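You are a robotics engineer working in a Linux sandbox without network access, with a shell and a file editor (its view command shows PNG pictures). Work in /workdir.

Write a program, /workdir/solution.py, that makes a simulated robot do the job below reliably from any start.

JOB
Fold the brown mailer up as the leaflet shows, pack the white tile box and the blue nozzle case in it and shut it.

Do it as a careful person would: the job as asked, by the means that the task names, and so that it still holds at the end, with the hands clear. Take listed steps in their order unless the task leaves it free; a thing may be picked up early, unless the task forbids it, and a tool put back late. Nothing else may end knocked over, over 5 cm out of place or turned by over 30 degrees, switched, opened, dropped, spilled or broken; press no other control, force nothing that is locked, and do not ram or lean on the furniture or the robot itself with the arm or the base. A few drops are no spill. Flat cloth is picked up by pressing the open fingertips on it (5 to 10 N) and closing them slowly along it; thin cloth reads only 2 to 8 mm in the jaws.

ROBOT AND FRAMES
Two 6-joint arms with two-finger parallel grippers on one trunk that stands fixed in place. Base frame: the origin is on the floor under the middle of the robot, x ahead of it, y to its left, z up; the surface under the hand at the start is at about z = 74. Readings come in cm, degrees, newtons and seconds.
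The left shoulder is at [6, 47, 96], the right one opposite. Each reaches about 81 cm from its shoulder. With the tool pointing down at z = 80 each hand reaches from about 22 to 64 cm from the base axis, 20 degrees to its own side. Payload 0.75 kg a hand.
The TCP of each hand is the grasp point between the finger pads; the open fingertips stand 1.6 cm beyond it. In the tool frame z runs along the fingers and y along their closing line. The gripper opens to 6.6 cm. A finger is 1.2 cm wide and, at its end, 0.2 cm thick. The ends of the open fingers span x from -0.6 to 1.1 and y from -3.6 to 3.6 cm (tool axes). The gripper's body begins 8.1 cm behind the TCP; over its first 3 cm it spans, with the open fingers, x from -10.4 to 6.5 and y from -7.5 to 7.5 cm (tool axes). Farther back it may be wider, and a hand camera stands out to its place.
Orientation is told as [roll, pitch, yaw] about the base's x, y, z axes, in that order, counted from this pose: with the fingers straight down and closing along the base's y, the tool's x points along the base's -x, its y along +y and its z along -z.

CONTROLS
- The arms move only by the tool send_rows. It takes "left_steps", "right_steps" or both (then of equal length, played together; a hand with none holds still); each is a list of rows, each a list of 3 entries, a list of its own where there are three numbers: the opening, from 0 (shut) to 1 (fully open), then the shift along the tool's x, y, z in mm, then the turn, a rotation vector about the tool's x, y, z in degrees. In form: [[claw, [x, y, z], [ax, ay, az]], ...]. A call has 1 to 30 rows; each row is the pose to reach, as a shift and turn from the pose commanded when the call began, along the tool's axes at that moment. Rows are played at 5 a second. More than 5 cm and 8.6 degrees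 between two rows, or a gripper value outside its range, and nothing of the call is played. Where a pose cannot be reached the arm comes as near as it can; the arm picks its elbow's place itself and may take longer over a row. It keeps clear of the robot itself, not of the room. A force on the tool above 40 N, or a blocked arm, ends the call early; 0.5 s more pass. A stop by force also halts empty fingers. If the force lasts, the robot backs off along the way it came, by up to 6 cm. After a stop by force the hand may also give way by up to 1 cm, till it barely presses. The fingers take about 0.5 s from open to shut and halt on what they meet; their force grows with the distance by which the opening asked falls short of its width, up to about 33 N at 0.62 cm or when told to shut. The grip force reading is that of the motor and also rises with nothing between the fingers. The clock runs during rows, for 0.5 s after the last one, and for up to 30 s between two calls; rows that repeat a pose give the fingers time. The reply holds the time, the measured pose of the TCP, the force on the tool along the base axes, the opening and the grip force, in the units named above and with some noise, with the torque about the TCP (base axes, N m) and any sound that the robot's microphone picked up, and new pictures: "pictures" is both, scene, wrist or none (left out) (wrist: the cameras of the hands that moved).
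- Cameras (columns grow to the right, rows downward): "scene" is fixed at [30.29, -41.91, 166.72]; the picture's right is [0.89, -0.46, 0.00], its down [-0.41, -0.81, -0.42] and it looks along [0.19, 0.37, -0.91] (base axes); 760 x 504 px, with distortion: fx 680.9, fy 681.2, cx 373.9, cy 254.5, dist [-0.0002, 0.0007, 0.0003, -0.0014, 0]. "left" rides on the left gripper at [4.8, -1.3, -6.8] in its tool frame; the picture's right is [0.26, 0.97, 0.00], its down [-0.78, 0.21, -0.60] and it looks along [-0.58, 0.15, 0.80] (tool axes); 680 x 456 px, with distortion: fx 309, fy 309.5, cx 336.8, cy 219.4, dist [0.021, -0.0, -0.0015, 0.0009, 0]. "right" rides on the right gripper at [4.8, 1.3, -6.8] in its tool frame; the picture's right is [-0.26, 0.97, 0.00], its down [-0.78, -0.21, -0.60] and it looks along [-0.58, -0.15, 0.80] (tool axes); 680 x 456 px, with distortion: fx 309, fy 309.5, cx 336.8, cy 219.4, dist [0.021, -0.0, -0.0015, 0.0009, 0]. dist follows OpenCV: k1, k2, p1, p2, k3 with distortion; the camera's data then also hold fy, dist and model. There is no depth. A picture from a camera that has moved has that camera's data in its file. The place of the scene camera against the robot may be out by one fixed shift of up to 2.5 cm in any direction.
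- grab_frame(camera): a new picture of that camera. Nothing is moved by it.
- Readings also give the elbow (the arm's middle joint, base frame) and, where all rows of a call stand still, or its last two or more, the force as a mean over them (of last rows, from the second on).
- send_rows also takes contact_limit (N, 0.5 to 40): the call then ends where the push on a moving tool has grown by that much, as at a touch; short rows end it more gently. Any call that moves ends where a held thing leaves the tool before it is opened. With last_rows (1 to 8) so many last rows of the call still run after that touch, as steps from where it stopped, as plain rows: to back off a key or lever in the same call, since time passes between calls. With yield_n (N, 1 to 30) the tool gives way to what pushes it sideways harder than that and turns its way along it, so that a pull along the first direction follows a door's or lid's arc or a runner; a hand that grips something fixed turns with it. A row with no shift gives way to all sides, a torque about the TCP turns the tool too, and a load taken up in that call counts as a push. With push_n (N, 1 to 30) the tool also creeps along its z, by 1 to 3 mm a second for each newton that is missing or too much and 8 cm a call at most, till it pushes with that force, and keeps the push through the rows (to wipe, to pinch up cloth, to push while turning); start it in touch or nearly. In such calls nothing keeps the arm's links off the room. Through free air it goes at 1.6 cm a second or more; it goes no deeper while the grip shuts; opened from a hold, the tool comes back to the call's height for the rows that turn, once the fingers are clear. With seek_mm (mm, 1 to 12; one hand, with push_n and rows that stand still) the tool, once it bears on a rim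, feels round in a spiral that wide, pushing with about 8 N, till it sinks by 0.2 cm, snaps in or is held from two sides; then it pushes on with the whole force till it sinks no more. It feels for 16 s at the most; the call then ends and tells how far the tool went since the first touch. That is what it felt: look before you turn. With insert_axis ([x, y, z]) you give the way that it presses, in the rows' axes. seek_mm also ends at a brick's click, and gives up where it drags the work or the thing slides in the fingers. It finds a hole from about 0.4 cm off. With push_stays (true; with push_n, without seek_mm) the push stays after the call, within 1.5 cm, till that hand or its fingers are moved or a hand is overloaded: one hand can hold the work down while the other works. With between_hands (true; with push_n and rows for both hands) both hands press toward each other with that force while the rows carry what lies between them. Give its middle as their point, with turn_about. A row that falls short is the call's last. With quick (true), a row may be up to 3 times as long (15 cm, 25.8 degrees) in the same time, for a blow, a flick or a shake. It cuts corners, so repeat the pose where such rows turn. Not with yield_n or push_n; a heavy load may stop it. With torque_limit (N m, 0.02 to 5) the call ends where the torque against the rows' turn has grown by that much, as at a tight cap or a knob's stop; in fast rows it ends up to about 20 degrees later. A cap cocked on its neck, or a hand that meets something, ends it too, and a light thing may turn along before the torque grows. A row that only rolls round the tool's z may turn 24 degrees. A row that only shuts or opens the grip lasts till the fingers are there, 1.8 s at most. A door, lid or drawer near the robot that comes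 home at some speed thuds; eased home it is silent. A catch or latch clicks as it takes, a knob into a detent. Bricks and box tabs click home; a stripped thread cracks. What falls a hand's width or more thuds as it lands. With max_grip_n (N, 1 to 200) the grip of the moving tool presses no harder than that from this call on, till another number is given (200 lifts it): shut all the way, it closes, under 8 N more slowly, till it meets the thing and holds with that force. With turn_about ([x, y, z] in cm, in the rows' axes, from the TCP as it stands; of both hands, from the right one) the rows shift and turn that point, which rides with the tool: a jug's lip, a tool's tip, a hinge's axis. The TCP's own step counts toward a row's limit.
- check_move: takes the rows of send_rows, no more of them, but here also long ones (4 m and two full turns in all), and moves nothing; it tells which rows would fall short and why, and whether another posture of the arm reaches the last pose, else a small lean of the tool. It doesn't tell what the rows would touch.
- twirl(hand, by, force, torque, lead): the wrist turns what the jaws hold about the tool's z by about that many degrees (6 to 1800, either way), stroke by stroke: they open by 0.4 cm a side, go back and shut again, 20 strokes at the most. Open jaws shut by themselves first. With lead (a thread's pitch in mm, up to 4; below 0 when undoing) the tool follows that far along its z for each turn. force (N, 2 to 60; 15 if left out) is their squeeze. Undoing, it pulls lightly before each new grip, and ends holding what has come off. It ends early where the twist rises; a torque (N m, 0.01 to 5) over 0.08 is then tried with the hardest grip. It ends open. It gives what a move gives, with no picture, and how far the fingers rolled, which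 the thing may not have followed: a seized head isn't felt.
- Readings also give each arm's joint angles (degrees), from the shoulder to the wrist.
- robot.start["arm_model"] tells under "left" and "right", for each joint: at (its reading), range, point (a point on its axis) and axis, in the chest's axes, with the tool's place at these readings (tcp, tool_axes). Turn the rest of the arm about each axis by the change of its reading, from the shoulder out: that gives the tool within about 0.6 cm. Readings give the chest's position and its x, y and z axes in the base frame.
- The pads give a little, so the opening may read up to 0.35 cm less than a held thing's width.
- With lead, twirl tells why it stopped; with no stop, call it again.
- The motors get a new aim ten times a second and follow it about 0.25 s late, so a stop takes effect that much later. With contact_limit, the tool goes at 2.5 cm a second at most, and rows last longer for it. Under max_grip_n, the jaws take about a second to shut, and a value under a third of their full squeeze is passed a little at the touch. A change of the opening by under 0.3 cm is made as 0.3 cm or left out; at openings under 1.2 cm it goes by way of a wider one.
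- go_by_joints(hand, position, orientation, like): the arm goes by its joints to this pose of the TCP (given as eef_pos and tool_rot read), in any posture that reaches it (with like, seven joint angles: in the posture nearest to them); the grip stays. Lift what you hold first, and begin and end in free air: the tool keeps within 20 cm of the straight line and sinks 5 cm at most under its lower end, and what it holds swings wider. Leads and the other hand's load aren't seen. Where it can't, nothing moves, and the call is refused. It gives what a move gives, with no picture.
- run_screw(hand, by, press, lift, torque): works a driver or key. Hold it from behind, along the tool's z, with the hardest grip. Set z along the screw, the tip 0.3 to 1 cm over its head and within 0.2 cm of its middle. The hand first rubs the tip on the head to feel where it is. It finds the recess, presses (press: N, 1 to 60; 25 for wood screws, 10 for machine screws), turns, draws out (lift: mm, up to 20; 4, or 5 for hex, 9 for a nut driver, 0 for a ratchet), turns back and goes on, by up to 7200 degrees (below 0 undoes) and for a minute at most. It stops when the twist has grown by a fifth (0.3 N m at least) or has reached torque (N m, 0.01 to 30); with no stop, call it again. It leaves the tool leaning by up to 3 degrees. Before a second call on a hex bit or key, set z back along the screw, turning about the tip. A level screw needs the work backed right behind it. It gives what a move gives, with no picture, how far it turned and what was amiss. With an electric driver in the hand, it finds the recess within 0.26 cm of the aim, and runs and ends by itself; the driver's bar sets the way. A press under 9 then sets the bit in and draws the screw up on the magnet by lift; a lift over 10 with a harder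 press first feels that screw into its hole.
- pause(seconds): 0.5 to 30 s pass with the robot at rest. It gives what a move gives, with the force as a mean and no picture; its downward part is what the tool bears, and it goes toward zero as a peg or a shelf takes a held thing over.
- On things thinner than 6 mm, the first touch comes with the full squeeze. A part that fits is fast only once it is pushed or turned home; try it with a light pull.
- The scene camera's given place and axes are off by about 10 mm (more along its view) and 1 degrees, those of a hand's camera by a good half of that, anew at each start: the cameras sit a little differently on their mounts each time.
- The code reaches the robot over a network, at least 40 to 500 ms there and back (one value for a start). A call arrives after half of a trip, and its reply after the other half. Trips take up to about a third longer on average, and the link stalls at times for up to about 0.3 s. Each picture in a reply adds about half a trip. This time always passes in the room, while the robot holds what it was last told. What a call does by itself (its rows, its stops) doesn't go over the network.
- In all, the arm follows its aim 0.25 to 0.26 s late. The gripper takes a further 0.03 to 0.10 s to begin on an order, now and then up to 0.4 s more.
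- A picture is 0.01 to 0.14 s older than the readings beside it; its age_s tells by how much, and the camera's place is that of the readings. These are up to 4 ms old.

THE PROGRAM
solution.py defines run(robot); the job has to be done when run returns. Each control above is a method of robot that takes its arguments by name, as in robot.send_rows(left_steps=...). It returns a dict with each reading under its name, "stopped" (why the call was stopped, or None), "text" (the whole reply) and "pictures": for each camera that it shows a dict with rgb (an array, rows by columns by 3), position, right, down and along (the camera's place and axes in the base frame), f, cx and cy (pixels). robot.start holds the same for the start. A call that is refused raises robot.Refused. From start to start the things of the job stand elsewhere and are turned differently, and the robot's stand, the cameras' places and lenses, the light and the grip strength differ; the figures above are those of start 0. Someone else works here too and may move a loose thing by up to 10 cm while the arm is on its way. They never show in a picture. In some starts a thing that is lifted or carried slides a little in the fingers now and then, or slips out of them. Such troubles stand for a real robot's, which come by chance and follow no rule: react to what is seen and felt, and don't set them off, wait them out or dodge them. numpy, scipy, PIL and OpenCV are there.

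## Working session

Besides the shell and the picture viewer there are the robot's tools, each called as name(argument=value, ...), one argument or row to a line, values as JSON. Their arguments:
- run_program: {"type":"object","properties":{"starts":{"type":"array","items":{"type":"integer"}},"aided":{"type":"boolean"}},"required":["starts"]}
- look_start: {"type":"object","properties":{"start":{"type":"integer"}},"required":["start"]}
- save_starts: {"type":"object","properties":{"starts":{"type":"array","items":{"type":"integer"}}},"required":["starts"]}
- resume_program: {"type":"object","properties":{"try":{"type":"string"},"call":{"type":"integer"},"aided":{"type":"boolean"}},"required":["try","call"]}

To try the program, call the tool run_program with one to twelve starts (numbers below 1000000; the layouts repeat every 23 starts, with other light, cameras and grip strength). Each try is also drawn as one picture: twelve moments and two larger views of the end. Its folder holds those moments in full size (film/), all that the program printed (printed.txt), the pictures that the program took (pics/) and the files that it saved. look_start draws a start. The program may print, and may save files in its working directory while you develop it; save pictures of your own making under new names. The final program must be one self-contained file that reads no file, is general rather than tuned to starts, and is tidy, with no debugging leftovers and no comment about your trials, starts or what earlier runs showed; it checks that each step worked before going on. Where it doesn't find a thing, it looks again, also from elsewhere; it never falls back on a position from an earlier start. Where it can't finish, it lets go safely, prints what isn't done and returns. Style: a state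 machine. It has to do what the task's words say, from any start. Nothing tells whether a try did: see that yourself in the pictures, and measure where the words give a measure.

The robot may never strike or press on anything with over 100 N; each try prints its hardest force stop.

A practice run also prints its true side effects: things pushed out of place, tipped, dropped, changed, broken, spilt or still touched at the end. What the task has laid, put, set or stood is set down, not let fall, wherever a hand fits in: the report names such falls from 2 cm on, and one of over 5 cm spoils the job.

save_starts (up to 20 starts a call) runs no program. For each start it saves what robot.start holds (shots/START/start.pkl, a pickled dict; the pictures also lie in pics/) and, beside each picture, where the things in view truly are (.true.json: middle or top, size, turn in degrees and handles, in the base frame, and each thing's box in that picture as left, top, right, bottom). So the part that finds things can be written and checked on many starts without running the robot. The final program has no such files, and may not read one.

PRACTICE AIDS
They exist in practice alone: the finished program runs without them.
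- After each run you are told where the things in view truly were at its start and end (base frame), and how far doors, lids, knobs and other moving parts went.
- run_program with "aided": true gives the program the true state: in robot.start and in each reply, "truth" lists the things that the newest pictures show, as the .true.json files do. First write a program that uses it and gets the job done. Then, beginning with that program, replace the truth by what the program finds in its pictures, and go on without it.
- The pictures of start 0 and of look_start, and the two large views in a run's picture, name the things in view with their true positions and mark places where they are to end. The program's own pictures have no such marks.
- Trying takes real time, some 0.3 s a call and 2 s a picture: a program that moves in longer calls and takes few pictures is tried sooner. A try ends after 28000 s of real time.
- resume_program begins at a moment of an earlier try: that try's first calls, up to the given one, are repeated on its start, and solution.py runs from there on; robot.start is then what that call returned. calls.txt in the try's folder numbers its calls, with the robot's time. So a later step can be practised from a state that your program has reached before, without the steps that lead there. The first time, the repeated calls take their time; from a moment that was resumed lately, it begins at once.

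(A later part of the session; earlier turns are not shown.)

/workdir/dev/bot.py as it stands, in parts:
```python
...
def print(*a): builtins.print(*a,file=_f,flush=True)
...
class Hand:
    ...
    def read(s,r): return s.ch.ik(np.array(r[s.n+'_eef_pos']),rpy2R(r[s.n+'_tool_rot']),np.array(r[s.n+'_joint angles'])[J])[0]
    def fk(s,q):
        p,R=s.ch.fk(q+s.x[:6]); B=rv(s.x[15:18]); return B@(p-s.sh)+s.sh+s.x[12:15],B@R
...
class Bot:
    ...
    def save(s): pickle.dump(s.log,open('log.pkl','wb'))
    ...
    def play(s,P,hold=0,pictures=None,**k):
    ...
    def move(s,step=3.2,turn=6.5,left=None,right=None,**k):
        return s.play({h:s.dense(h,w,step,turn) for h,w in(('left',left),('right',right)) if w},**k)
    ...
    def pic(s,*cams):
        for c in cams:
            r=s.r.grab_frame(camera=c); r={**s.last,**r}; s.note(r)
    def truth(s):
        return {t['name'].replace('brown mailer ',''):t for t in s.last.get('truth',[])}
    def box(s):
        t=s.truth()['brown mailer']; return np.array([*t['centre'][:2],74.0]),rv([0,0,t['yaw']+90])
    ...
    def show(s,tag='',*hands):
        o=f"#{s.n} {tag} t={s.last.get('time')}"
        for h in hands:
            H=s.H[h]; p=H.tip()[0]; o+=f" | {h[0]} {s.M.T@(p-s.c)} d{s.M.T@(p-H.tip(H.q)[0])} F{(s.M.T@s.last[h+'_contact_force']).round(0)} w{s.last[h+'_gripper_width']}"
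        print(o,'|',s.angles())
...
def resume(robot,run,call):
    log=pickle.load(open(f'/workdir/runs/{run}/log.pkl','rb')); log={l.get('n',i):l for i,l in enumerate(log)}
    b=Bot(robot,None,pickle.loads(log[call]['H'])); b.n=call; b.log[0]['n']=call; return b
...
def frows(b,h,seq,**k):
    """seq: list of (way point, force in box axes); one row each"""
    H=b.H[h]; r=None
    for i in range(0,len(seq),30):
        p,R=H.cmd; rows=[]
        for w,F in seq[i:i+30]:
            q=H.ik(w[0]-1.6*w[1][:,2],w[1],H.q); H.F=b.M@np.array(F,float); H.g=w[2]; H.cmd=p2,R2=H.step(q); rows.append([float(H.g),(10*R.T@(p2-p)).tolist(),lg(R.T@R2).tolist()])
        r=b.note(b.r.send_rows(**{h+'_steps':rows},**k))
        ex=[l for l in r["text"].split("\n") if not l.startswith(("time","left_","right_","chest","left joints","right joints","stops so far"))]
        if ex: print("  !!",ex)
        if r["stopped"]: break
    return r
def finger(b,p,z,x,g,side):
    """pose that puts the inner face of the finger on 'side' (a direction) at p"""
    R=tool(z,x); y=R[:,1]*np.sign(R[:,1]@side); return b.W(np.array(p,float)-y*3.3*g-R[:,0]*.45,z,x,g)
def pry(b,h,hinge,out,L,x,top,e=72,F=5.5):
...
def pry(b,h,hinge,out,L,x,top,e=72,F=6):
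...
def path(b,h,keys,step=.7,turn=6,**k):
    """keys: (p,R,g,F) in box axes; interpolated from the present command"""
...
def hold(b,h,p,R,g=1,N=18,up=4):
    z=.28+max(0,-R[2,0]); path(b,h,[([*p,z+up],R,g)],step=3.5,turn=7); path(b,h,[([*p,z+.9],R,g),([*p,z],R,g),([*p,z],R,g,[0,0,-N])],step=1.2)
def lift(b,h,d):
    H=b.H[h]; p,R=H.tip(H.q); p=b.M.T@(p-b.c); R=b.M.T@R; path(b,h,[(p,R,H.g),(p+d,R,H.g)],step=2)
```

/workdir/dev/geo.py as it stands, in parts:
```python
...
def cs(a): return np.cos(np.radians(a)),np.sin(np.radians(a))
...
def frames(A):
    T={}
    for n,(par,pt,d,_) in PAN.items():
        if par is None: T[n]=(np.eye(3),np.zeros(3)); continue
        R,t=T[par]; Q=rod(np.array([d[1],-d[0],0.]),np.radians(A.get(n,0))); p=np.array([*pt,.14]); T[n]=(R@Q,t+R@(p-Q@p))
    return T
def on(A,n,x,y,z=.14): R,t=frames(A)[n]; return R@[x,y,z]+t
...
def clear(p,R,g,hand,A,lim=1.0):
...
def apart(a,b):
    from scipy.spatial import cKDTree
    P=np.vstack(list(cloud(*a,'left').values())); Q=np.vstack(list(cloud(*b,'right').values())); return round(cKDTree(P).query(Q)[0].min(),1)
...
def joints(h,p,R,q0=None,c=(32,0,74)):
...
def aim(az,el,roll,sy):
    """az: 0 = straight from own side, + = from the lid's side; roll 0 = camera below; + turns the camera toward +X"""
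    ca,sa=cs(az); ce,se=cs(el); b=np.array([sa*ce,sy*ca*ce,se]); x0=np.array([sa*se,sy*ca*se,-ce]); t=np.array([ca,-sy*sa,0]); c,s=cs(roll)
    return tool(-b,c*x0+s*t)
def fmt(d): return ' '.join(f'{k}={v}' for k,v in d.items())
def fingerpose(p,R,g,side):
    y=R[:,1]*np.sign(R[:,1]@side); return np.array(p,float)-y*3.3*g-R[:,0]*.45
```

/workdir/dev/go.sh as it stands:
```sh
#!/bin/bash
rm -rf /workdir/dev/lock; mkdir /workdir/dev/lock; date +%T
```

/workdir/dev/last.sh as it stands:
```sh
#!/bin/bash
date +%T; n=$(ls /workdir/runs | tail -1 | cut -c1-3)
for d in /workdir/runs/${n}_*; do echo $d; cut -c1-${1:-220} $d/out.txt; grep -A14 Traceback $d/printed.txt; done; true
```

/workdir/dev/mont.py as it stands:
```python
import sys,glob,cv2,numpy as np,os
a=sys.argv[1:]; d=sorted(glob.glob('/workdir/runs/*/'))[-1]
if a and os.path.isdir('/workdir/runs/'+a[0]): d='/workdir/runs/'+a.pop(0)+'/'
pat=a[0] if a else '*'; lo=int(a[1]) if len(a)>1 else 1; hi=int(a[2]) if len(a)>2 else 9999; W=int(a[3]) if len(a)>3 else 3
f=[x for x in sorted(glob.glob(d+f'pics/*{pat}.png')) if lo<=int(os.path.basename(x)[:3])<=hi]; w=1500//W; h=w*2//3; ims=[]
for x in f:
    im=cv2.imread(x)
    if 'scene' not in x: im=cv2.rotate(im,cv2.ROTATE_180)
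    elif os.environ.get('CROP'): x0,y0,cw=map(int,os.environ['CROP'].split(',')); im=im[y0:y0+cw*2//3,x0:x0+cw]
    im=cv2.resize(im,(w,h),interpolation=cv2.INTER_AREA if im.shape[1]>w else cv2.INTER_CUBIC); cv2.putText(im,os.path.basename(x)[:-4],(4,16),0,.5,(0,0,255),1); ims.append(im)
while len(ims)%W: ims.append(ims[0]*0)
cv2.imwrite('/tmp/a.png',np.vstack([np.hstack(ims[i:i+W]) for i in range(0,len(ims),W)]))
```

```bash
cd /workdir; dev/last.sh; python3 dev/mont.py '*' 30 999 3
```

```text
09:37:32
/workdir/runs/022_start11
#35 edge t=76.7 | r [  3.2  -17.95   2.04] d[ 0.45 -0.12 -0.03] F[ 5. -8. -9.] w6.59 | box[32.5, 5.3, 74.2] -91.0 t0 RIW=5 RWT=4 RBE=46 BW=48 RLW=1 L=-1
#36 pried t=79.8 | r [  3.17 -16.37   5.36] d[0.42 0.13 0.37] F[ 2. -8. -3.] w6.59 | box[32.5, 5.3, 74.2] -91.0 t0 RIW=30 RWT=14 RBE=46 BW=48 RLW=1 L=-1
#37 off t=81.8 | r [  2.77 -17.16   5.61] d[ 0.02 -0.05  0.12] F[ 6.  9. -8.] w6.59 | box[32.5, 5.3, 74.2] -91.0 t0 RBE=46 RIW=10 BW=48 RLW=1 L=-1
#39 under t=86.7 | r [  0.97 -21.55   0.42] d[ 0.53 -1.25 -0.38] F[ -7. -18.   8.] w0.0 | box[32.5, 5.3, 74.2] -91.0 t0 RIW=7 RBE=46 BW=48 RLW=1 L=-1
#40 top 40 t=88.5 | r [  1.25 -19.36   3.61] d[ 0.8  -0.21  0.34] F[ 0. -4. -7.] w0.0 | box[32.3, 5.5, 74.2] -89.0 t0 RIW=32 RWT=14 RBE=46 BW=48 RLW=1 L=-1
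#41 top 80 t=90.5 | r [  0.46 -15.92   5.45] d[0.01 0.25 0.36] F[ 0. -2. -9.] w0.0 | box[32.3, 5.5, 74.2] -89.0 t0 RIW=71 RWT=15 RBE=46 BW=48 RLW=1 L=-1
#42 top 115 t=92.6 | r [  0.27 -12.93   5.2 ] d[-0.18  0.37  0.29] F[-4. -6.  3.] w0.0 | box[32.3, 5.5, 74.2] -89.0 t0 RIW=106 RWT=12 RBE=46 BW=48 RLW=1 L=-1
#44 back t=95.3 | r [  0.37 -18.51   2.78] d[-0.08  0.04  0.24] F[2. 1. 4.] w0.0 | box[32.3, 5.5, 74.2] -89.0 t0 RIW=55 RWT=1 RBE=46 BW=48 RLW=1 L=-1
#48 roll (0, 50) t=103.1 | r [  0.76 -17.01   2.08] d[0.31 0.09 0.4 ] F[-6. -3.  4.] w0.0 | box[32.2, 5.3, 74.1] -88.0 t0 RIW=60 RWT=2 ROW=1 BW=47 RBE=46
#49 roll (20, 55) t=105.2 | r [  0.59 -15.04   4.7 ] d[0.14 0.39 0.17] F[ 1. -2. -7.] w0.0 | box[32.2, 5.3, 74.1] -88.0 t0 RIW=84 RWT=5 ROW=8 BW=47 RBE=46
#50 roll (50, 55) t=107.8 | r [  0.35 -11.81   7.79] d[-0.1   0.48  0.29] F[ 2. -1. -7.] w0.0 | box[32.2, 5.3, 74.1] -88.0 t0 RIW=55 RBE=46 BW=47 RLW=1
#51 roll (90, 55) t=110.7 | r [ 0.26 -6.47  8.37] d[-0.19  0.17  0.06] F[-6. -7.  4.] w0.0 | box[32.2, 5.3, 74.1] -88.0 t0 RBE=46 BW=47 RIW=55 RLW=1
#52 roll (60, 50) t=113.4 | r [  0.25 -11.45   8.81] d[-0.2   0.18 -0.  ] F[ 8.  8. -7.] w3.31 | box[32.2, 5.3, 74.1] -88.0 t0 RIW=55 BW=47 RBE=46 RLW=1
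#53 roll (70, 80) t=115.5 | r [ 0.24 -8.67  7.14] d[-0.2   0.04  0.04] F[-6. -7.  4.] w4.99 | box[32.3, 5.3, 74.1] -88.0 t0 RBE=46 BW=47 RIW=55 RLW=1
#54 roll (88, 90) t=117.5 | r [ 0.26 -6.32  5.94] d[-0.19 -0.05 -0.02] F[-7. -8.  3.] w4.99 | box[32.3, 5.3, 74.1] -88.0 t0 RBE=46 BW=47 RIW=55 RLW=1
#55 roll (92, 130) t=119.8 | r [ 0.59 -6.82  3.57] d[ 0.14 -0.43 -0.  ] F[-5. -8.  2.] w3.98 | box[32.3, 5.3, 74.1] -88.0 t0 RBE=46 BW=47 RIW=55 RLW=1
#56 roll (91, 160) t=121.3 | r [ 0.52 -7.13  2.86] d[0.07 0.11 0.21] F[ -8. -11.   2.] w2.38 | box[32.3, 5.3, 74.1] -88.0 t0 RBE=46 BW=47 RIW=55 RLW=1
#58 roll 180 t=123.8 | r [ 0.59 -7.87  2.58] d[0.14 0.12 0.24] F[ -8. -12.   2.] w1.01 | box[32.3, 5.3, 74.1] -88.0 t0 RBE=46 BW=47 RIW=55 RLW=1
#59 squeeze t=126.5 | r [ 0.59 -7.82  2.58] d[0.14 0.17 0.24] F[ -6. -11.   3.] w0.59 | box[32.3, 5.3, 74.1] -88.0 t0 RBE=46 BW=47 RIW=55 RLW=1
#62 open t=129.6 | r [ 0.57 -7.78  2.56] d[0.12 0.21 0.22] F[1. 2. 2.] w2.61 | box[32.3, 5.3, 74.1] -88.0 t0 RBE=46 BW=47 RIW=55 RLW=1
#63 up t=131.6 | r [ 0.46 -7.97  9.26] d[ 0.01  0.02 -0.08] F[ 1.  2. -6.] w2.61 | box[32.3, 5.3, 74.1] -88.0 t0 BW=47 RBE=46 RLW=1 RIW=55
```

```bash
cd /workdir/dev; cat > /tmp/t.py <<'E'
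import sys; sys.path.insert(0,'/workdir/dev')
from geo import *
q=None
def sh(k,p,R,g,A,h='right'):
    global q
    q,e1,e2=joints(h,p,R,q,c=(32,5,74)); print(k,p,q.round(0),round(e1+e2,1),fmt(clear(p,R,g,h,A)),'apart',apart(H,(p,R,g)))
H=(np.array([1.8,1.5,.6]),aim(0,57,0,1),.7); A0={'B':49,'rBE':46}
print('holder',fmt(clear(*H,'left',{**A0,'F':100})),joints('left',*H[:2])[0])
for th,az,el,y in((0,0,36,8.6),(20,-5,36,6.5),(45,-10,36,6.3),(70,-15,36,6.3),(98,-18,36,6.3)):
    A={**A0,'F':th,'rFE':25}; R=aim(az,el,-90,-1); sh(th,fingerpose(on(A,'F',-8.6,-y,-.2),R,1,[0,0,-1]),R,1,A)
q=None
for ph,off in((15,1.2),(15,0),(50,0),(90,0),(130,0),(165,0)):
    A={**A0,'F':50,'rFE':ph}; R=aim(-10,40,-90,-1); p=on(A,'rFE',-7.7,-11,-.35-off)-R[:,0]*.45; sh(ph,p,R,0,A)
for roll in (0,180):
  q=None
  for ph,off in((15,1.2),(15,0),(50,0),(90,0),(130,0),(165,0)):
    A={**A0,'F':50,'rFE':ph}; R=aim(-5,40,roll,-1); p=on(A,'rFE',-7.7,-11,-.35-off)-R[:,0]*.45; sh(ph,p,R,0,A)
for g,x in((1,-7),(0.05,-4.64)):
  H=(np.array([x,3,.7]),aim(0,60,180,1),g); print('holder',fmt(clear(*H,'left',{**A0,'F':50 if g==1 else 90,'lFE':90,'lBE':45})),joints('left',*H[:2],c=(32,5,74)))
q=None
def roll(o,P,I,el,g,a,off=.1):
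    A={'B':45,'F':90,'rO':o,'rP':P,'rI':I,'rBE':max(45,o),'rFE':90}; R=aim(0,el,-90,-1); up=np.array([0,cs(el)[1],cs(el)[0]]); return fingerpose(on(A,'rI',0,-15.1-a,-off),R,g,up),R,g,A
for k in((13,0,-15,45,0,5.3),(30,5,-5,45,0,4.5),(60,5,0,45,0,3),(90,10,5,45,0,2.5),(90,50,10,50,.55,2.5),(90,85,10,60,.6,2.8),(90,90,40,76,.56,3.5),(90,90,70,86,.36,3.8),(90,90,90,90,.15,3.8)): sh(k,*roll(*k))
E
python3 /tmp/t.py
```

```text
holder tip+/B=0.1 f+/B=0.3 f-/F=0.2 f-/lFE=0.4 rail/lW=0.7 [ 50.52  39.99  98.51  55.06  24.95 -87.08]
0 [-8.15 -6.66  2.47] [ 57.  35. 123. 134.  37. -71.] 0.0 tip-/rFE=0.2 f-/table=0.0 f-/rFE=-0.3 apart 9.0
20 [-7.86 -4.61  3.84] [ 61.  34. 121. 142.  32. -71.] 0.0 tip-/F=-0.7 tip-/rFE=0.2 f-/F=-0.6 f-/rFE=-1.1 apart 7.1
45 [-6.9  -4.47  5.37] [ 62.  31. 122. 149.  29. -73.] 0.0 tip-/F=-0.8 tip-/rFE=0.3 f-/F=-1.1 f-/rFE=-1.6 apart 6.3
70 [-5.38 -4.54  6.41] [ 62.  29. 121. 156.  26. -76.] 0.0 tip-/F=-0.7 tip-/rFE=0.2 f-/F=-0.9 f-/rFE=-0.9 apart 5.9
98 [-3.4  -4.59  6.78] [ 61.  29. 120. 157.  24. -76.] 0.0 tip-/F=-0.4 tip-/rFE=0.2 f-/F=-0.4 f-/rFE=-0.3 apart 4.9
15 [ -6.82 -11.41   1.93] [ 56.  31. 132. 147.  35. -78.] 0.0 tip+/rFE=0.3 tip-/rFE=0.8 f+/rFE=0.1 f-/rFE=0.7 apart 13.7
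15 [ -5.93 -11.1    2.68] [ 55.  30. 131. 144.  33. -76.] 0.0 tip+/rFE=-0.9 tip-/rFE=-0.4 f+/rFE=-1.0 f-/rFE=0.1 apart 13.1
50 [ -4.64 -10.38   3.76] [ 54.  29. 128. 139.  31. -71.] 0.0 tip+/rFE=-0.1 tip-/rFE=0.2 f+/rFE=0.2 f-/rFE=0.7 apart 12.1
90 [-3.87 -8.57  4.41] [ 55.  30. 124. 136.  28. -66.] 0.0 tip+/rFE=0.1 tip-/rFE=0.3 f+/rFE=0.8 apart 10.2
130 [-4.16 -6.53  4.16] [ 57.  31. 121. 137.  26. -65.] 0.0 tip+/rFE=-0.0 tip-/rFE=0.0 f+/rFE=0.9 f-/rFE=0.9 apart 8.3
165 [-5.21 -5.31  3.29] [ 59.  33. 119. 142.  26. -68.] 0.0 tip+/F=0.7 tip+/rFE=-0.1 tip-/F=0.5 tip-/rFE=-0.2 f+/F=0.9 f+/rFE=0.4 f-/F=0.5 f-/rFE=0.1 apart 7.3
15 [ -7.24 -11.05   2.28] [  55.   31.  131.  138.   35. -164.] 0.0 tip+/rFE=0.7 tip-/rFE=0.3 f+/rFE=0.5 f-/rFE=-0.2 apart 12.5
15 [ -6.35 -10.74   3.02] [  54.   30.  129.  134.   34. -161.] 0.0 tip+/rFE=-0.5 tip-/rFE=-0.9 f+/rFE=-0.6 f-/rFE=-0.3 apart 12.1
50 [ -5.06 -10.02   4.1 ] [  53.   29.  127.  128.   32. -155.] 0.0 tip+/rFE=-0.1 tip-/rFE=-0.3 f+/rFE=-0.1 f-/rFE=-0.1 apart 11.4
90 [-4.28 -8.2   4.76] [  53.   30.  122.  125.   29. -150.] 0.0 tip+/rFE=-0.0 tip-/rFE=-0.0 f+/rFE=0.7 f-/rFE=0.7 apart 9.8
130 [-4.58 -6.16  4.51] [  56.   31.  119.  125.   27. -148.] 0.0 tip+/rFE=0.1 tip-/rFE=0.3 f+/rFE=0.9 apart 8.0
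165 [-5.62 -4.94  3.63] [  58.   33.  118.  130.   27. -151.] 0.0 tip+/F=0.6 tip+/rFE=-0.0 tip-/F=0.8 tip-/rFE=0.2 f+/F=0.6 f+/rFE=0.3 f-/rFE=0.8 apart 7.0
15 [ -7.29 -11.62   1.59] [ 54.  32. 131. 139.  37.  14.] 0.0 tip+/rFE=0.4 tip-/rFE=0.9 f+/rFE=0.1 f-/rFE=0.7 mount/table=0.5 apart 13.8
15 [ -6.4  -11.31   2.33] [ 53.  31. 130. 135.  35.  17.] 0.0 tip+/rFE=-0.8 tip-/rFE=-0.3 f+/rFE=-0.5 f-/rFE=-0.4 apart 13.0
50 [ -5.11 -10.59   3.41] [ 52.  30. 128. 130.  33.  22.] 0.0 tip+/rFE=-0.2 tip-/rFE=-0.1 f+/rFE=0.2 f-/rFE=0.2 apart 11.8
90 [-4.33 -8.78  4.07] [ 53.  30. 123. 126.  30.  28.] 0.0 tip+/rFE=-0.0 tip-/rFE=-0.0 f+/rFE=0.9 f-/rFE=0.8 apart 9.8
130 [-4.63 -6.74  3.82] [ 55.  32. 120. 127.  29.  29.] 0.0 tip+/rFE=0.3 tip-/rFE=0.1 f-/rFE=1.0 apart 7.9
165 [-5.67 -5.52  2.94] [ 58.  34. 119. 132.  28.  26.] 0.0 tip+/F=0.8 tip+/rFE=0.2 tip-/F=0.5 tip-/rFE=-0.0 f+/rFE=0.7 f-/F=0.4 f-/rFE=0.2 apart 7.4
holder tip-/F=0.9 f-/lFE=-1.1 (array([ 56.03,  28.25, 122.71,  78.43,  16.59,  71.77]), np.float64(0.0001933828016782932), np.float64(0.0016634293100850632))
holder tip+/F=0.0 tip-/F=0.0 f+/F=0.0 f+/lFE=0.2 f-/F=0.0 f-/lFE=-1.4 (array([ 52.86,  29.61, 119.54,  71.47,  18.58,  76.18]), np.float64(0.0011138766932178494), np.float64(0.007084544778482689))
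(13, 0, -15, 45, 0, 5.3) [  0.45 -20.21   1.24] [ 32.  31. 128. 100.  37. -61.] 0.0 tip+/rI=-0.4 tip-/rI=-0.4 f+/rI=0.8 f-/rI=0.8 apart 22.5
(30, 5, -5, 45, 0, 4.5) [  0.45 -18.18   5.62] [ 35.  24. 127.  91.  35. -46.] 0.0 tip+/rI=-0.4 tip-/rI=-0.2 f+/rI=-0.0 f-/rI=-0.0 apart 20.1
(60, 5, 0, 45, 0, 3) [  0.45 -13.15   8.65] [ 42.  22. 119.  83.  32. -30.] 0.0 tip+/rI=-0.1 tip-/rI=0.1 f+/rI=-0.1 f-/rI=0.6 apart 14.6
(90, 10, 5, 45, 0, 2.5) [ 0.45 -7.8   9.38] [ 48.  26. 110.  77.  29. -18.] 0.0 tip+/rI=-0.0 tip-/rI=0.1 f+/rI=0.9 apart 9.2
(90, 50, 10, 50, 0.55, 2.5) [ 0.45 -7.16  6.96] [ 50.  30. 107.  67.  27.  -8.] 0.0 tip+/rI=0.1 tip-/rO=0.1 tip-/rP=0.4 apart 7.5
(90, 85, 10, 60, 0.6, 2.8) [ 0.45 -6.57  5.3 ] [53. 33. 99. 39. 29. 22.] 0.0 tip+/rI=0.1 tip-/rFE=0.1 tip-/rO=-0.2 tip-/rP=1.0 f-/rO=0.5 f-/rP=0.8 apart 6.8
(90, 90, 40, 76, 0.56, 3.5) [ 0.45 -6.62  3.73] [57. 39. 86. 11. 44. 49.] 0.0 tip+/rI=0.1 tip-/rFE=0.3 tip-/rO=-0.1 f+/rI=0.9 f-/rFE=0.6 f-/rO=0.3 f-/rP=0.7 apart 4.8
(90, 90, 70, 86, 0.36, 3.8) [ 0.45 -7.32  2.67] [59. 43. 78.  3. 56. 57.] 0.0 tip+/rI=0.1 tip-/rFE=0.4 tip-/rO=0.0 f+/rI=0.5 f-/rFE=0.5 f-/rO=0.1 f-/rP=0.4 f-/rI=1.0 apart 2.8
(90, 90, 90, 90, 0.15, 3.8) [ 0.45 -7.91  2.44] [59. 45. 75.  0. 60. 59.] 0.0 tip+/rFE=0.4 tip+/rO=0.8 tip+/rI=0.1 tip-/rFE=0.3 tip-/rO=-0.1 tip-/rI=0.6 f+/rFE=0.4 f+/rO=0.8 f+/rP=0.2 f+/rI=0.1 f-/rFE=0.3 f-/rO=-0.1 f-/rP=-2.5 f-/rI=0.6 apart 2.3
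```

```bash
cd /workdir; cat > solution.py <<'E'
import sys; sys.path.insert(0,'/workdir/dev')
from bot import *
def run(robot):
    b=resume(robot,'021_start11',28); b.c,b.M=b.box(); h='right'
    try: body(b,robot,h)
    finally: b.save()
def body(b,robot,h):
    R=aim(0,72,-90,-1); path(b,h,[([-2,-14,8],R,1),([-7,-10,6],R,1)],step=3)
    pry(b,h,[-7.1,-8,0],[0,-1,0],4.2,R[:,0],48)
    path(b,h,[([-7,-12,7],aim(0,55,-90,-1),1)],step=2)
    lift(b,'left',[0,0,3]); b.c,b.M=b.box(); hold(b,'left',[1.5,1.5],aim(0,60,0,1),.7,up=3)
    R=aim(0,36,-90,-1); D=[0,0,-1]; f=lambda p,F=[0,0,0]:(fingerpose(p,R,1,D),R,1,F)
    path(b,h,[f([-7.6,-13.6,2.5])],step=2); path(b,h,[f([-7.6,-13.2,.4]),f([-7.8,-9.4,.4])]); b.show('in',h)
    path(b,h,[f([-8.3,-8.6,.35],[0,2,0])],step=.3); b.show('root',h)
    path(b,h,[f([-8.3,-8.0,1.2],[0,2.5,.5])],step=.2); b.show('up',h)
    def pad(th,az,N):
        R=aim(az,36,-90,-1); A={'F':th}; n=frames(A)['F'][0]@[0,0,-1]
        return fingerpose(on(A,'F',-8.6,-6.6,-.55),R,1,D),R,1,-n*N
    for a in ((20,-5,1),(45,-10,2),(70,-15,3),(96,-18,3)):
        path(b,h,[pad(*a)]); b.show(f'{a[0]}',h)
    path(b,h,[pad(70,-15,1),pad(42,-10,0)],step=1.2); p,R,g,F=pad(42,-10,0); path(b,h,[(p-R[:,2]*7,R,1)],step=2); b.show('out',h); b.pic('scene')
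    b.c,b.M=b.box()
    def ear(ph,off=0,d=(0,0,0)):
        A={'F':46,'rFE':ph}; R=aim(-10,42,-90,-1); return on(A,'rFE',-7.7,-11,-.3-off)-R[:,0]*.45+d,R,0
    path(b,h,[ear(15,1.3,(0,-3,1)),ear(15,1.3)],step=1.5)
    path(b,h,[ear(a) for a in(30,50,70,90,110,130,150,165)],step=.6); b.show('ear',h)
    path(b,h,[ear(130),ear(100),ear(70,.5),ear(60,1,(0,-4,3))],step=1.5); b.show('ear off',h)
    # right hand holds, left pinches the front wall
    path(b,h,[([0,-14,9],aim(0,65,-90,-1),0)],step=3); b.pic('scene')
    lift(b,'left',[0,4,9]); b.c,b.M=b.box(); hold(b,h,[0,-10],aim(0,65,-90,-1),0,up=5)
    path(b,'left',[([-3,8,13],aim(0,65,90,1),1),([-7,6,9],aim(0,65,179,1),1)],step=3,turn=7); R=aim(0,65,180,1)
    path(b,'left',[([-7,3,2],R,1),([-7,3,1.1],R,1)],step=1.5); b.show('straddle','left')
    path(b,'left',[([-4.64,3,1.1],R,.6,[2,0,0]),([-4.64,3,1.1],R,.2),([-4.64,3,1.1],R,.15)],step=.3); b.show('erect','left')
    H=b.H['left']; b.play({'left':[(H.q,0)]},hold=3,max_grip_n=20); b.show('pinch','left')
    path(b,'left',[([-4.64,3,.7],R,0,[0,0,-15])]); b.show('press','left'); b.pic('scene'); b.c,b.M=b.box()
    lift(b,h,[0,-3,5]); R=aim(0,72,-90,-1); path(b,h,[([-2,-19,6],R,1)],step=3)
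    hinge=np.array([-2.3,-14.8,0]); out=np.array([0,-1.,0]); up=np.array([0,0,1.]); L=6.25; Z=[0,0,0]; F=4
    d=lambda t: out*cs(t)[0]+up*cs(t)[1]; at=lambda r,t,dz=0: finger(b,hinge+r*d(t)+up*dz,R[:,2],R[:,0],1,out)
    b.move(**{h:[at(L+.6,0,2),at(L+.6,0,.8)]},step=2)
    seq=[(at(L+.55,0,dz),Z) for dz in(.4,.1,-.15)]+[(at(L+v,0,-.15),-up*2) for v in(.4,.2,0)]+[(at(L,0,-.15),-up*2-out*F*k) for k in(.33,.66,1,1)]
    seq+=[(at(L,0,z),-F*out) for z in np.arange(0,1.1,.15)]; frows(b,h,seq); b.show('edge',h)
    seq=[(at(L-.12*z,0,z),-F*out*max(0,1-(z-1)/3)) for z in np.arange(1.3,5,.3)]; frows(b,h,seq); b.show('lifted',h); b.pic('scene')
E
dev/go.sh
```

```text
09:40:15
```

resume_program(
  try="021_start11",
  call=28,
  aided=true,
)

```text
start 11: the program ran to its end; ended at 155 s after 40 calls; force stops 0; side effects: lab mailer is still touched; lab mailer front is still touched; picture: runs/023_start11/film.png
truly, at the start (base frame, cm): brown mailer middle [32.0, 5.1, 74.1], turned -94.0 degrees; white tile box middle [40.5, 28.8, 74.8], turned -66.0 degrees; brown mailer inside top [32.4, 5.1, 74.3], turned -94.0 degrees; blue nozzle case middle [42.2, -24.0, 74.9], turned -121.0 degrees; brown mailer right inner wall middle [30.8, -13.0, 74.1], turned to -0.0 degrees (shut 90.0, open 0.0); brown mailer right wall top middle [31.0, -9.7, 74.1], turned to -0.0 degrees (shut 90.0, open 0.0); brown mailer left inner wall middle [33.2, 23.1, 74.1], turned to -0.0 degrees (shut 90.0, open 0.0); brown mailer right outer wall middle [31.2, -6.3, 74.1], turned to -0.0 degrees (shut 90.0, open 0.0); brown mailer right back ear middle [38.9, -5.4, 74.1], turned to 0.0 degrees (shut 90.0, open 0.0); brown mailer left wall top middle [33.0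, 19.8, 74.1], turned to -0.0 degrees (shut 90.0, open 0.0); brown mailer left back ear middle [40.2, 14.6, 74.1], turned to 0.0 degrees (shut 90.0, open 0.0); brown mailer left outer wall middle [32.8, 16.5, 74.1], turned to -0.0 degrees (shut 90.0, open 0.0); brown mailer right front ear middle [23.8, -4.4, 74.1], turned to -0.0 degrees (shut 90.0, open 0.0); brown mailer left lid wing middle [47.8, 13.5, 74.1], turned to 0.0 degrees (shut 90.0, open 0.0); brown mailer right lid wing middle [46.5, -5.3, 74.1], turned to 0.0 degrees (shut 90.0, open 0.0); brown mailer back wall middle [39.7, 4.6, 74.1], turned to -0.0 degrees (shut 90.0, open 0.0)
truly, at the end (base frame, cm): brown mailer middle [33.5, 6.1, 74.2], turned -86.0 degrees; white tile box middle [40.5, 28.8, 74.8], turned -66.0 degrees; brown mailer inside top [33.8, 6.2, 74.3], turned -86.0 degrees; blue nozzle case middle [42.2, -24.0, 74.9], turned -121.0 degrees; brown mailer front wall middle [25.9, 5.6, 74.7], turned to 11.4 degrees (shut 90.0, open 0.0); brown mailer left front ear middle [25.3, 15.6, 74.7], turned to 0.1 degrees (shut 90.0, open 0.0); brown mailer right inner wall middle [34.7, -11.9, 74.2], turned to 0.2 degrees (shut 90.0, open 0.0); brown mailer right wall top middle [34.5, -8.6, 74.2], turned to 0.0 degrees (shut 90.0, open 0.0); brown mailer left outer wall middle [32.7, 17.5, 74.2], turned to 0.2 degrees (shut 90.0, open 0.0); brown mailer right outer wall middle [34.2, -5.2, 74.2], turned to 0.0 degrees (shut 90.0, open 0.0); brown mailer back wall middle [40.2, 6.6, 76.4], turned to 47.1 degrees (shut 90.0, open 0.0); brown mailer right front ear middle [27.0, -2.9, 76.6], turned to 72.0 degrees (shut 90.0, open 0.0); brown mailer right back ear middle [39.6, -2.8, 77.3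], turned to 46.3 degrees (shut 90.0, open 0.0); brown mailer left wall top middle [32.4, 20.9, 74.2], turned to -0.0 degrees (shut 90.0, open 0.0); brown mailer left back ear middle [39.4, 16.6, 76.3], turned to 0.0 degrees (shut 90.0, open 0.0); brown mailer left inner wall middle [32.2, 24.2, 74.2], turned to -0.0 degrees (shut 90.0, open 0.0)
truly, parts that move: brown mailer right inner wall turns from 90 (shut) to 0 (open) degrees: -0 at the start, -0 to 3.9 on the way, 0.2 at the end; brown mailer right wall top turns from 90 (shut) to 0 (open) degrees: -0 at the start, -0 to 4.2 on the way, 0 at the end; brown mailer left inner wall turns from 90 (shut) to 0 (open) degrees: -0 at the start, -0 to -0 on the way, -0 at the end; brown mailer right outer wall turns from 90 (shut) to 0 (open) degrees: -0 at the start, -0 to 2.1 on the way, 0 at the end; brown mailer right back ear turns from 90 (shut) to 0 (open) degrees: 0 at the start, 0 to 93.7 on the way, 46.3 at the end; brown mailer left wall top turns from 90 (shut) to 0 (open) degrees: -0 at the start, -0 to -0 on the way, -0 at the end; brown mailer left back ear turns from 90 (shut) to 0 (open) degrees: 0 at the start, 0 to 0 on the way, 0 at the end; brown mailer left outer wall turns from 90 (shut) to 0 (open) degrees: -0 at the start, -0 to 0.8 on the way, 0.2 at the end
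```

```bash
cd /workdir; dev/last.sh; CROP=180,120,360 python3 dev/mont.py '*' 30 999 2
```

```text
09:46:41
/workdir/runs/023_start11
#31 edge t=70.1 | r [-6.45 -9.17  1.59] d[ 0.2  -0.24 -0.46] F[ 4. -7. -9.] w6.59 | box[32.5, 5.4, 74.2] -91.0 t0 RFE=7 RBE=46 BW=48
#32 pried t=72.9 | r [-6.48 -7.62  4.44] d[0.17 0.14 0.38] F[-0. -9.  1.] w6.59 | box[32.5, 5.4, 74.2] -91.0 t0 RFE=52 RBE=46 BW=48
#33 off t=74.8 | r [-6.69 -8.38  4.58] d[-0.04 -0.07 -0.06] F[ 4. 10. -6.] w6.59 | box[32.5, 5.4, 74.2] -91.0 t0 RFE=24 RBE=46 BW=48
#39 in t=86.8 | r [-7.06 -7.55  3.29] d[ 0.3  -0.09  0.21] F[-3. -7.  6.] w6.59 | box[32.6, 5.3, 74.1] -91.0 t0 RFE=34 BW=48 L=-1 RBE=46
#40 root t=88.5 | r [-7.19 -6.87  2.95] d[ 0.66 -0.21 -0.07] F[ -1. -12.   5.] w6.59 | box[32.6, 5.3, 74.1] -91.0 t0 RFE=37 BW=48 FW=1 L=-1 RBE=46
#41 up t=90.7 | r [-7.29 -6.66  3.16] d[ 0.56 -0.6  -0.71] F[  1.  -6. -15.] w6.59 | box[32.6, 5.3, 74.1] -91.0 t0 RFE=45 BW=48 FW=4 L=-1 RBE=46
#42 20 t=92.2 | r [-7.11 -5.96  2.64] d[ 0.87 -1.25 -0.87] F[ -4. -21.   6.] w6.59 | box[32.6, 5.5, 74.1] -92.0 t0 RFE=38 BW=48 FW=4 L=-1 RBE=46
#43 45 t=93.7 | r [-6.76 -5.96  3.31] d[ 0.39 -1.19 -1.81] F[  5.   9. -27.] w6.59 | box[32.6, 5.5, 74.2] -92.0 t0 RFE=40 BW=48 FW=20 L=-1 RBE=46
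#44 70 t=95.2 | r [-5.51 -6.18  4.32] d[ 0.19 -1.34 -1.97] F[ -1.   2. -25.] w6.59 | box[32.8, 5.5, 74.2] -91.0 t0 RFE=38 BW=48 FW=48 LOW=1 L=-1 RBE=46
#45 96 t=96.8 | r [-3.56 -6.26  4.69] d[ 0.33 -1.37 -2.14] F[ -3.  -2. -25.] w6.59 | box[33.6, 5.9, 74.2] -86.0 t1 RFE=35 BW=48 FW=61 LOW=1 RBE=46 L=-1
#47 out t=100.2 | r [ -8.1  -10.35   9.26] d[ 0.15 -0.    0.2 ] F[ 4.  7. -8.] w6.59 | box[33.6, 5.9, 74.1] -86.0 t0 BW=48 RFE=25 FW=29 LOW=1 L=-1 RBE=46
#50 ear t=108.1 | r [-4.9  -5.35  3.42] d[ 0.55 -0.05  0.25] F[-1. -6.  5.] w0.0 | box[33.6, 5.9, 74.1] -86.0 t0 RFE=139 BW=48 FW=21 LOW=1 RBE=46 L=-1
#51 ear off t=111.1 | r [ -4.91 -14.85   6.93] d[ 0.06 -0.03  0.29] F[ 5.  6. -8.] w0.0 | box[33.6, 5.9, 74.1] -86.0 t0 BW=48 RFE=72 FW=23 LOW=1 L=-1 RBE=46
IK FAIL left [28.72 13.45 87.22] [  48.35    8.11  121.91   28.51   32.59 -175.  ] 0.0 2
IK FAIL left [28.42 13.27 86.91] [  48.95    8.42  122.23   28.71   31.81 -175.  ] 0.0 8
IK FAIL left [28.12 13.1  86.6 ] [  49.55    8.73  122.54   28.92   31.05 -175.  ] 0.0 15
#58 straddle t=130.1 | l [-6.56  2.9   1.65] d[ 0.43 -0.06  0.51] F[-4. 11. 14.] w6.59 | box[33.5, 5.7, 74.1] -86.0 t0 RBE=46 RFE=72 BW=47 RLW=1
#59 erect t=134.4 | l [-4.01  2.89  1.42] d[ 0.63 -0.07  0.28] F[-2.  3.  4.] w0.94 | box[33.5, 5.7, 74.2] -86.0 t0 FW=11 RBE=46 RFE=72 BW=47 RLW=1
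#60 pinch t=136.3 | l [-4.02  2.96  1.34] d[ 0.61 -0.    0.21] F[-0.  3.  2.] w0.0 | box[33.5, 5.7, 74.2] -86.0 t0 FW=11 RBE=46 RFE=72 BW=47 RLW=1
#61 press t=140.3 | l [-4.31  3.37  0.27] d[ 0.32  0.41 -0.47] F[-1.  4. 15.] w0.0 | box[33.5, 5.7, 74.1] -86.0 t0 FW=11 RBE=46 RFE=72 BW=47 RLW=1
#66 edge t=150.7 | r [ -1.69 -17.45   2.46] d[0.16 0.46 0.39] F[ 2. -4. -8.] w6.59 | box[33.4, 6.1, 74.2] -86.0 t0 RIW=4 FW=11 RWT=4 ROW=2 RFE=72 RBE=46 BW=47
#67 lifted t=154.3 | r [ -1.79 -17.01   6.21] d[0.06 0.31 0.29] F[ 0.  0. -9.] w6.59 | box[33.4, 6.1, 74.2] -86.0 t0 FW=11 BW=47 RFE=72 RBE=46
```

```bash
cd /workdir; sed -n 34,40p runs/023_start11/calls.txt; cat > solution.py <<'E'
import sys; sys.path.insert(0,'/workdir/dev')
from bot import *
def run(robot):
    b=resume(robot,'023_start11',34); b.c,b.M=b.box(); h='right'
    try: body(b,robot,h)
    finally: b.save()
def body(b,robot,h):
    lift(b,'left',[0,0,3]); b.c,b.M=b.box(); hold(b,'left',[.6,0],aim(0,60,0,1),.9,up=3)
    R=aim(0,36,-90,-1); D=[0,0,-1]; f=lambda p,F=[0,0,0]:(fingerpose(p,R,1,D),R,1,F)
    path(b,h,[f([-9.3,-13.6,2.5])],step=2); path(b,h,[f([-9.3,-13,.4]),f([-9.7,-9.4,.4])]); b.show('in',h)
    path(b,h,[f([-9.8,-8.6,.35],[0,2,0])],step=.3); b.show('root',h)
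    path(b,h,[f([-9.8,-8.0,1.2],[0,2.5,4])],step=.2); b.show('up',h)
    def pad(th,az,N):
        R=aim(az,36,-90,-1); A={'F':th}; n=frames(A)['F'][0]@[0,0,-1]
        return fingerpose(on(A,'F',-9.7,-7.1,-.45),R,1,D),R,1,-n*N
    for a in ((25,-5,5),(45,-10,5),(70,-15,5),(94,-18,5)):
        path(b,h,[pad(*a)]); b.show(f'{a[0]}',h)
    path(b,h,[pad(70,-15,2),pad(42,-10,0)],step=1.2); p,R,g,F=pad(42,-10,0); path(b,h,[(p-R[:,2]*7,R,1)],step=2); b.show('out',h); b.pic('scene')
    b.c,b.M=b.box()
    if b.truth()['front wall']['now']<40: return
    def ear(ph,off=0,d=(0,0,0)):
        A={'F':46-ph/25,'rFE':ph}; R=aim(-10,42,-90,-1); return on(A,'rFE',-7.7,-11,-.25-off)-R[:,0]*.45+d,R,0
    path(b,h,[ear(15,1.3,(0,-3,1)),ear(15,1.3)],step=1.5)
    path(b,h,[ear(a) for a in(30,50,70,90,110,130,150,168)],step=.6); b.show('ear',h)
    path(b,h,[ear(130),ear(100),ear(70,.5),ear(60,1,(0,-4,3))],step=1.5); b.show('ear off',h)
    path(b,h,[([0,-14,9],aim(0,65,-90,-1),0)],step=3); b.pic('scene')
    lift(b,'left',[0,4,9]); b.c,b.M=b.box(); hold(b,h,[0,-10],aim(0,65,-90,-1),0,up=5)
    path(b,'left',[([-3,8,13],aim(0,65,-90,1),1),([-7,6,9],aim(0,65,-179,1),1)],step=3,turn=7); R=aim(0,65,180,1)
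    path(b,'left',[([-7.2,3,2],R,1),([-7.2,3,1.3],R,1)],step=1.5); b.show('straddle','left')
    path(b,'left',[([-6.2,3,1.3],R,.6,[2,0,0]),([-5.2,3,1.3],R,.25,[3,0,0]),([-4.9,3,1.3],R,.15,[2,0,0])],step=.15); b.show('erect','left')
    H=b.H['left']; b.play({'left':[(H.q,0)]},hold=3,max_grip_n=20); b.show('pinch','left')
    path(b,'left',[([-4.7,3,.7],R,0,[0,0,-15])]); b.show('press','left'); b.pic('scene'); b.c,b.M=b.box()
    lift(b,h,[0,-3,5]); R=aim(0,72,-90,-1); path(b,h,[([-2,-19,6],R,1)],step=3)
    hinge=np.array([-2.3,-8.33,0]); out=np.array([0,-1.,0]); up=np.array([0,0,1.]); L=12.72; Z=[0,0,0]; F=4.5
    d=lambda t: out*cs(t)[0]+up*cs(t)[1]; at=lambda r,t,dz=0: finger(b,hinge+r*d(t)+up*dz,R[:,2],R[:,0],1,out)
    b.move(**{h:[at(L+.6,0,2),at(L+.6,0,.8)]},step=2)
    seq=[(at(L+.55,0,dz),Z) for dz in(.4,.1,-.15)]+[(at(L+v,0,-.15),-up*2) for v in(.4,.2,0)]+[(at(L,0,-.15),-up*2-out*F*k) for k in(.33,.66,1,1)]
    seq+=[(at(L,t),-F*d(t)) for t in np.arange(0,1.1,.15)/L*57.3]; frows(b,h,seq); b.show('edge',h)
    frows(b,h,[(at(L,t),-3.5*d(t)) for t in np.arange(6,20,1.5)]); b.show('lifted',h)
    frows(b,h,[(at(L-.1,t),-2.5*d(t)) for t in np.arange(20,41,2)]); b.show('lifted',h)
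    frows(b,h,[(at(L+v,40),Z) for v in(0,.5,1,2)]); b.show('off',h); b.pic('scene')
    def roll(o,P,I,el,g,a,N=0,off=.1):
        A={'rO':o,'rP':P,'rI':I}; R=aim(0,el,-90,-1); up=np.array([0,cs(el)[1],cs(el)[0]]); n=frames(A)['rI'][0]@[0,0,-1]
        return fingerpose(on(A,'rI',0,-15.1-a,-off),R,g,up),R,g,-n*N
    R=aim(0,45,-90,-1); path(b,h,[([0,-21,11],aim(0,60,-90,-1),1),([.45,-25,6],R,0),([.45,-22.5,1.2],R,0),([.45,-20.3,1.2],R,0)],step=1.5); b.show('under',h)
    for a in((30,0,0,45,0,4.5,.5),(60,5,0,45,0,3,1),(90,10,5,45,0,2.5,1.5),(90,50,10,50,.6,2.5,2),(90,85,10,60,.65,2.8,2),(90,90,40,76,.6,3.5,1),(90,90,70,86,.38,3.8,0)):
        path(b,h,[roll(*a)],step=.6); b.show(f'roll {a[:3]}',h)
    b.pic('scene')
    path(b,h,[roll(90,90,90,90,.14,3.8,0,0)]*3,step=.3); b.show('roll 180',h)
    H=b.H[h]; b.play({h:[(H.q,.08)]},hold=3,max_grip_n=15); b.show('squeeze',h); b.pic('scene','right')
    b.play({h:[(H.q,.4)]},hold=3); b.show('open',h); lift(b,h,[0,0,7]); b.show('up',h); b.pic('scene','right')
E
dev/go.sh
```

```text
34 76.5 s send_rows
35 78.4 s send_rows
36 80.0 s send_rows
37 82.1 s send_rows
38 83.8 s send_rows
39 86.8 s send_rows
40 88.5 s send_rows
09:47:50
```

resume_program(
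  try="023_start11",
  call=34,
  aided=true,
)

```text
start 11: the program ran to its end; ended at 100 s after 14 calls; force stops 0; side effects: lab mailer is still touched; picture: runs/024_start11/film.png
truly, at the start (base frame, cm): brown mailer middle [32.0, 5.1, 74.1], turned -94.0 degrees; white tile box middle [40.5, 28.8, 74.8], turned -66.0 degrees; brown mailer inside top [32.4, 5.1, 74.3], turned -94.0 degrees; blue nozzle case middle [42.2, -24.0, 74.9], turned -121.0 degrees; brown mailer right inner wall middle [30.8, -13.0, 74.1], turned to -0.0 degrees (shut 90.0, open 0.0); brown mailer right wall top middle [31.0, -9.7, 74.1], turned to -0.0 degrees (shut 90.0, open 0.0); brown mailer left inner wall middle [33.2, 23.1, 74.1], turned to -0.0 degrees (shut 90.0, open 0.0); brown mailer right outer wall middle [31.2, -6.3, 74.1], turned to -0.0 degrees (shut 90.0, open 0.0); brown mailer right back ear middle [38.9, -5.4, 74.1], turned to 0.0 degrees (shut 90.0, open 0.0); brown mailer left wall top middle [33.0, 19.8, 74.1], turned to -0.0 degrees (shut 90.0, open 0.0); brown mailer left back ear middle [40.2, 14.6, 74.1], turned to 0.0 degrees (shut 90.0, open 0.0); brown mailer left outer wall middle [32.8, 16.5, 74.1], turned to -0.0 degrees (shut 90.0, open 0.0); brown mailer right front ear middle [23.8, -4.4, 74.1], turned to -0.0 degrees (shut 90.0, open 0.0); brown mailer left lid wing middle [47.8, 13.5, 74.1], turned to 0.0 degrees (shut 90.0, open 0.0); brown mailer right lid wing middle [46.5, -5.3, 74.1], turned to 0.0 degrees (shut 90.0, open 0.0); brown mailer back wall middle [39.7, 4.6, 74.1], turned to -0.0 degrees (shut 90.0, open 0.0)
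truly, at the end (base frame, cm): brown mailer middle [32.6, 5.3, 74.1], turned -91.0 degrees; white tile box middle [40.5, 28.8, 74.8], turned -66.0 degrees; brown mailer inside top [33.0, 5.3, 74.3], turned -91.0 degrees; blue nozzle case middle [42.2, -24.0, 74.9], turned -121.0 degrees; brown mailer back wall middle [39.3, 5.2, 76.4], turned to 47.9 degrees (shut 90.0, open 0.0); brown mailer front wall middle [24.9, 5.5, 74.1], turned to 0.0 degrees (shut 90.0, open 0.0); brown mailer left back ear middle [39.4, 15.2, 76.3], turned to 0.0 degrees (shut 90.0, open 0.0); brown mailer left outer wall middle [32.8, 16.7, 74.2], turned to 0.5 degrees (shut 90.0, open 0.0); brown mailer right back ear middle [37.9, -4.2, 77.3], turned to 46.4 degrees (shut 90.0, open 0.0); brown mailer lid middle [44.4, 5.1, 82.0], turned to -0.6 degrees (shut 90.0, open 0.0); brown mailer right outer wall middle [32.3, -6.1, 74.2], turned to 0.4 degrees (shut 90.0, open 0.0); brown mailer right front ear middle [24.8, -4.3, 75.0], turned to 24.2 degrees (shut 90.0, open 0.0); brown mailer left front ear middle [25.3, 15.5, 74.2], turned to 0.1 degrees (shut 90.0, open 0.0); brown mailer left wall top middle [32.9, 20.1, 74.2], turned to -0.0 degrees (shut 90.0, open 0.0); brown mailer right wall top middle [32.3, -9.4, 74.2], turned to -0.0 degrees (shut 90.0, open 0.0); brown mailer left lid wing middle [44.5, 14.5, 81.9], turned to 0.0 degrees (shut 90.0, open 0.0)
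truly, parts that move: brown mailer right inner wall turns from 90 (shut) to 0 (open) degrees: -0 at the start, -0 to -0 on the way, -0 at the end; brown mailer right wall top turns from 90 (shut) to 0 (open) degrees: -0 at the start, -0 to -0 on the way, -0 at the end; brown mailer left inner wall turns from 90 (shut) to 0 (open) degrees: -0 at the start, -0 to -0 on the way, -0 at the end; brown mailer right outer wall turns from 90 (shut) to 0 (open) degrees: -0 at the start, -0 to 0.5 on the way, 0.4 at the end; brown mailer right back ear turns from 90 (shut) to 0 (open) degrees: 0 at the start, 0 to 93.7 on the way, 46.4 at the end; brown mailer left wall top turns from 90 (shut) to 0 (open) degrees: -0 at the start, -0 to -0 on the way, -0 at the end; brown mailer left back ear turns from 90 (shut) to 0 (open) degrees: 0 at the start, 0 to 0 on the way, 0 at the end; brown mailer left outer wall turns from 90 (shut) to 0 (open) degrees: -0 at the start, -0 to 0.5 on the way, 0.5 at the end
```

```bash
cd /workdir; dev/last.sh; CROP=180,120,360 python3 dev/mont.py '*' 30 999 3
```

```text
09:50:45
/workdir/runs/024_start11
  !! ["right hand out of reach, approached as far as the arm can: row 3 (row 3: the arm would meet the robot's body; short by 0.3 cm and 0.0 degrees)"]
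#39 in t=85.2 | r [ -8.62 -11.09   4.2 ] d[ 0.63 -3.63  1.12] F[-2. -5.  6.] w6.59 | box[32.6, 5.3, 74.1] -91.0 t0 RFE=24 BW=48 RBE=46 L=-1
#40 root t=86.7 | r [ -8.81 -10.14   4.4 ] d[ 0.55 -3.48  1.38] F[ -5. -12.   7.] w6.59 | box[32.6, 5.3, 74.1] -91.0 t0 RFE=24 BW=48 RBE=46 L=-1
#41 up t=88.8 | r [-8.92 -8.71  6.47] d[ 0.43 -2.65  2.6 ] F[ 0. -2. -9.] w6.59 | box[32.6, 5.3, 74.1] -91.0 t0 BW=48 RFE=24 RBE=46 L=-1
#42 25 t=90.2 | r [-6.68 -8.59  6.8 ] d[ 2.18 -3.38  2.38] F[ 0. -0. -9.] w6.59 | box[32.6, 5.3, 74.1] -91.0 t0 BW=48 RFE=24 RBE=46 L=-1
#43 45 t=91.7 | r [-5.1  -9.3   8.12] d[ 2.76 -4.03  2.15] F[ 5.  7. -9.] w6.59 | box[32.6, 5.3, 74.1] -91.0 t0 BW=48 RFE=24 RBE=46 L=-1
#44 70 t=93.5 | r [-2.71 -9.76  9.28] d[ 3.28 -4.42  1.92] F[  0.  -1. -10.] w6.59 | box[32.6, 5.3, 74.1] -91.0 t0 BW=48 RFE=24 RBE=46 L=-1
#45 94 t=95.3 | r [ -0.44 -10.22   9.56] d[ 3.41 -4.82  1.66] F[-1. -3. -7.] w6.59 | box[32.6, 5.3, 74.1] -91.0 t0 BW=48 RBE=46 RFE=24 L=-1 RLW=1
#47 out t=99.0 | r [ -8.41 -14.56  11.14] d[ 0.59 -3.71  1.27] F[ 3.  6. -9.] w6.59 | box[32.6, 5.3, 74.1] -91.0 t0 BW=48 RBE=46 L=-1 RFE=24
```

```bash
cd /workdir; python3 - <<'E'
s=open('dev/bot.py').read()
s=s.replace('''        if r["stopped"]: break
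    return r
def finger''','''        if r["stopped"] or 'out of reach' in r['text']:
            H.q=H.qm.copy(); H.cmd=H.ch.fk(H.q); H.F=np.zeros(3); break
    return r
def finger''')
open('dev/bot.py','w').write(s)
s=open('solution.py').read()
s=s.replace("resume(robot,'023_start11',34)","resume(robot,'024_start11',37)").replace("    lift(b,'left',[0,0,3]); b.c,b.M=b.box(); hold(b,'left',[.6,0],aim(0,60,0,1),.9,up=3)\n","")
s=s.replace("f([-9.3,-13.6,2.5])","f([-7.6,-13.6,2.5])").replace("f([-9.3,-13,.4]),f([-9.7,-9.4,.4])","f([-7.6,-13.2,.4]),f([-8.2,-9.4,.4],[-.5,0,0])").replace("f([-9.8,-8.6,.35],[0,2,0])","f([-8.5,-8.6,.35],[-.5,2,0])").replace("f([-9.8,-8.0,1.2],[0,2.5,4])","f([-8.5,-8.0,1.2],[-.5,2.5,6])")
s=s.replace("on(A,'F',-9.7,-7.1,-.45)","on(A,'F',-8.7-th/90,-7.1,-.45)").replace("((25,-5,5),(45,-10,5),(70,-15,5),(94,-18,5))","((25,-3,7),(45,-8,7),(70,-15,6),(94,-18,5.5))")
open('solution.py','w').write(s)
E
sed -n 36,39p runs/024_start11/calls.txt; dev/go.sh
```

```text
36 79.7 s send_rows
37 81.8 s send_rows
38 83.6 s send_rows
39 85.2 s send_rows
09:51:03
```

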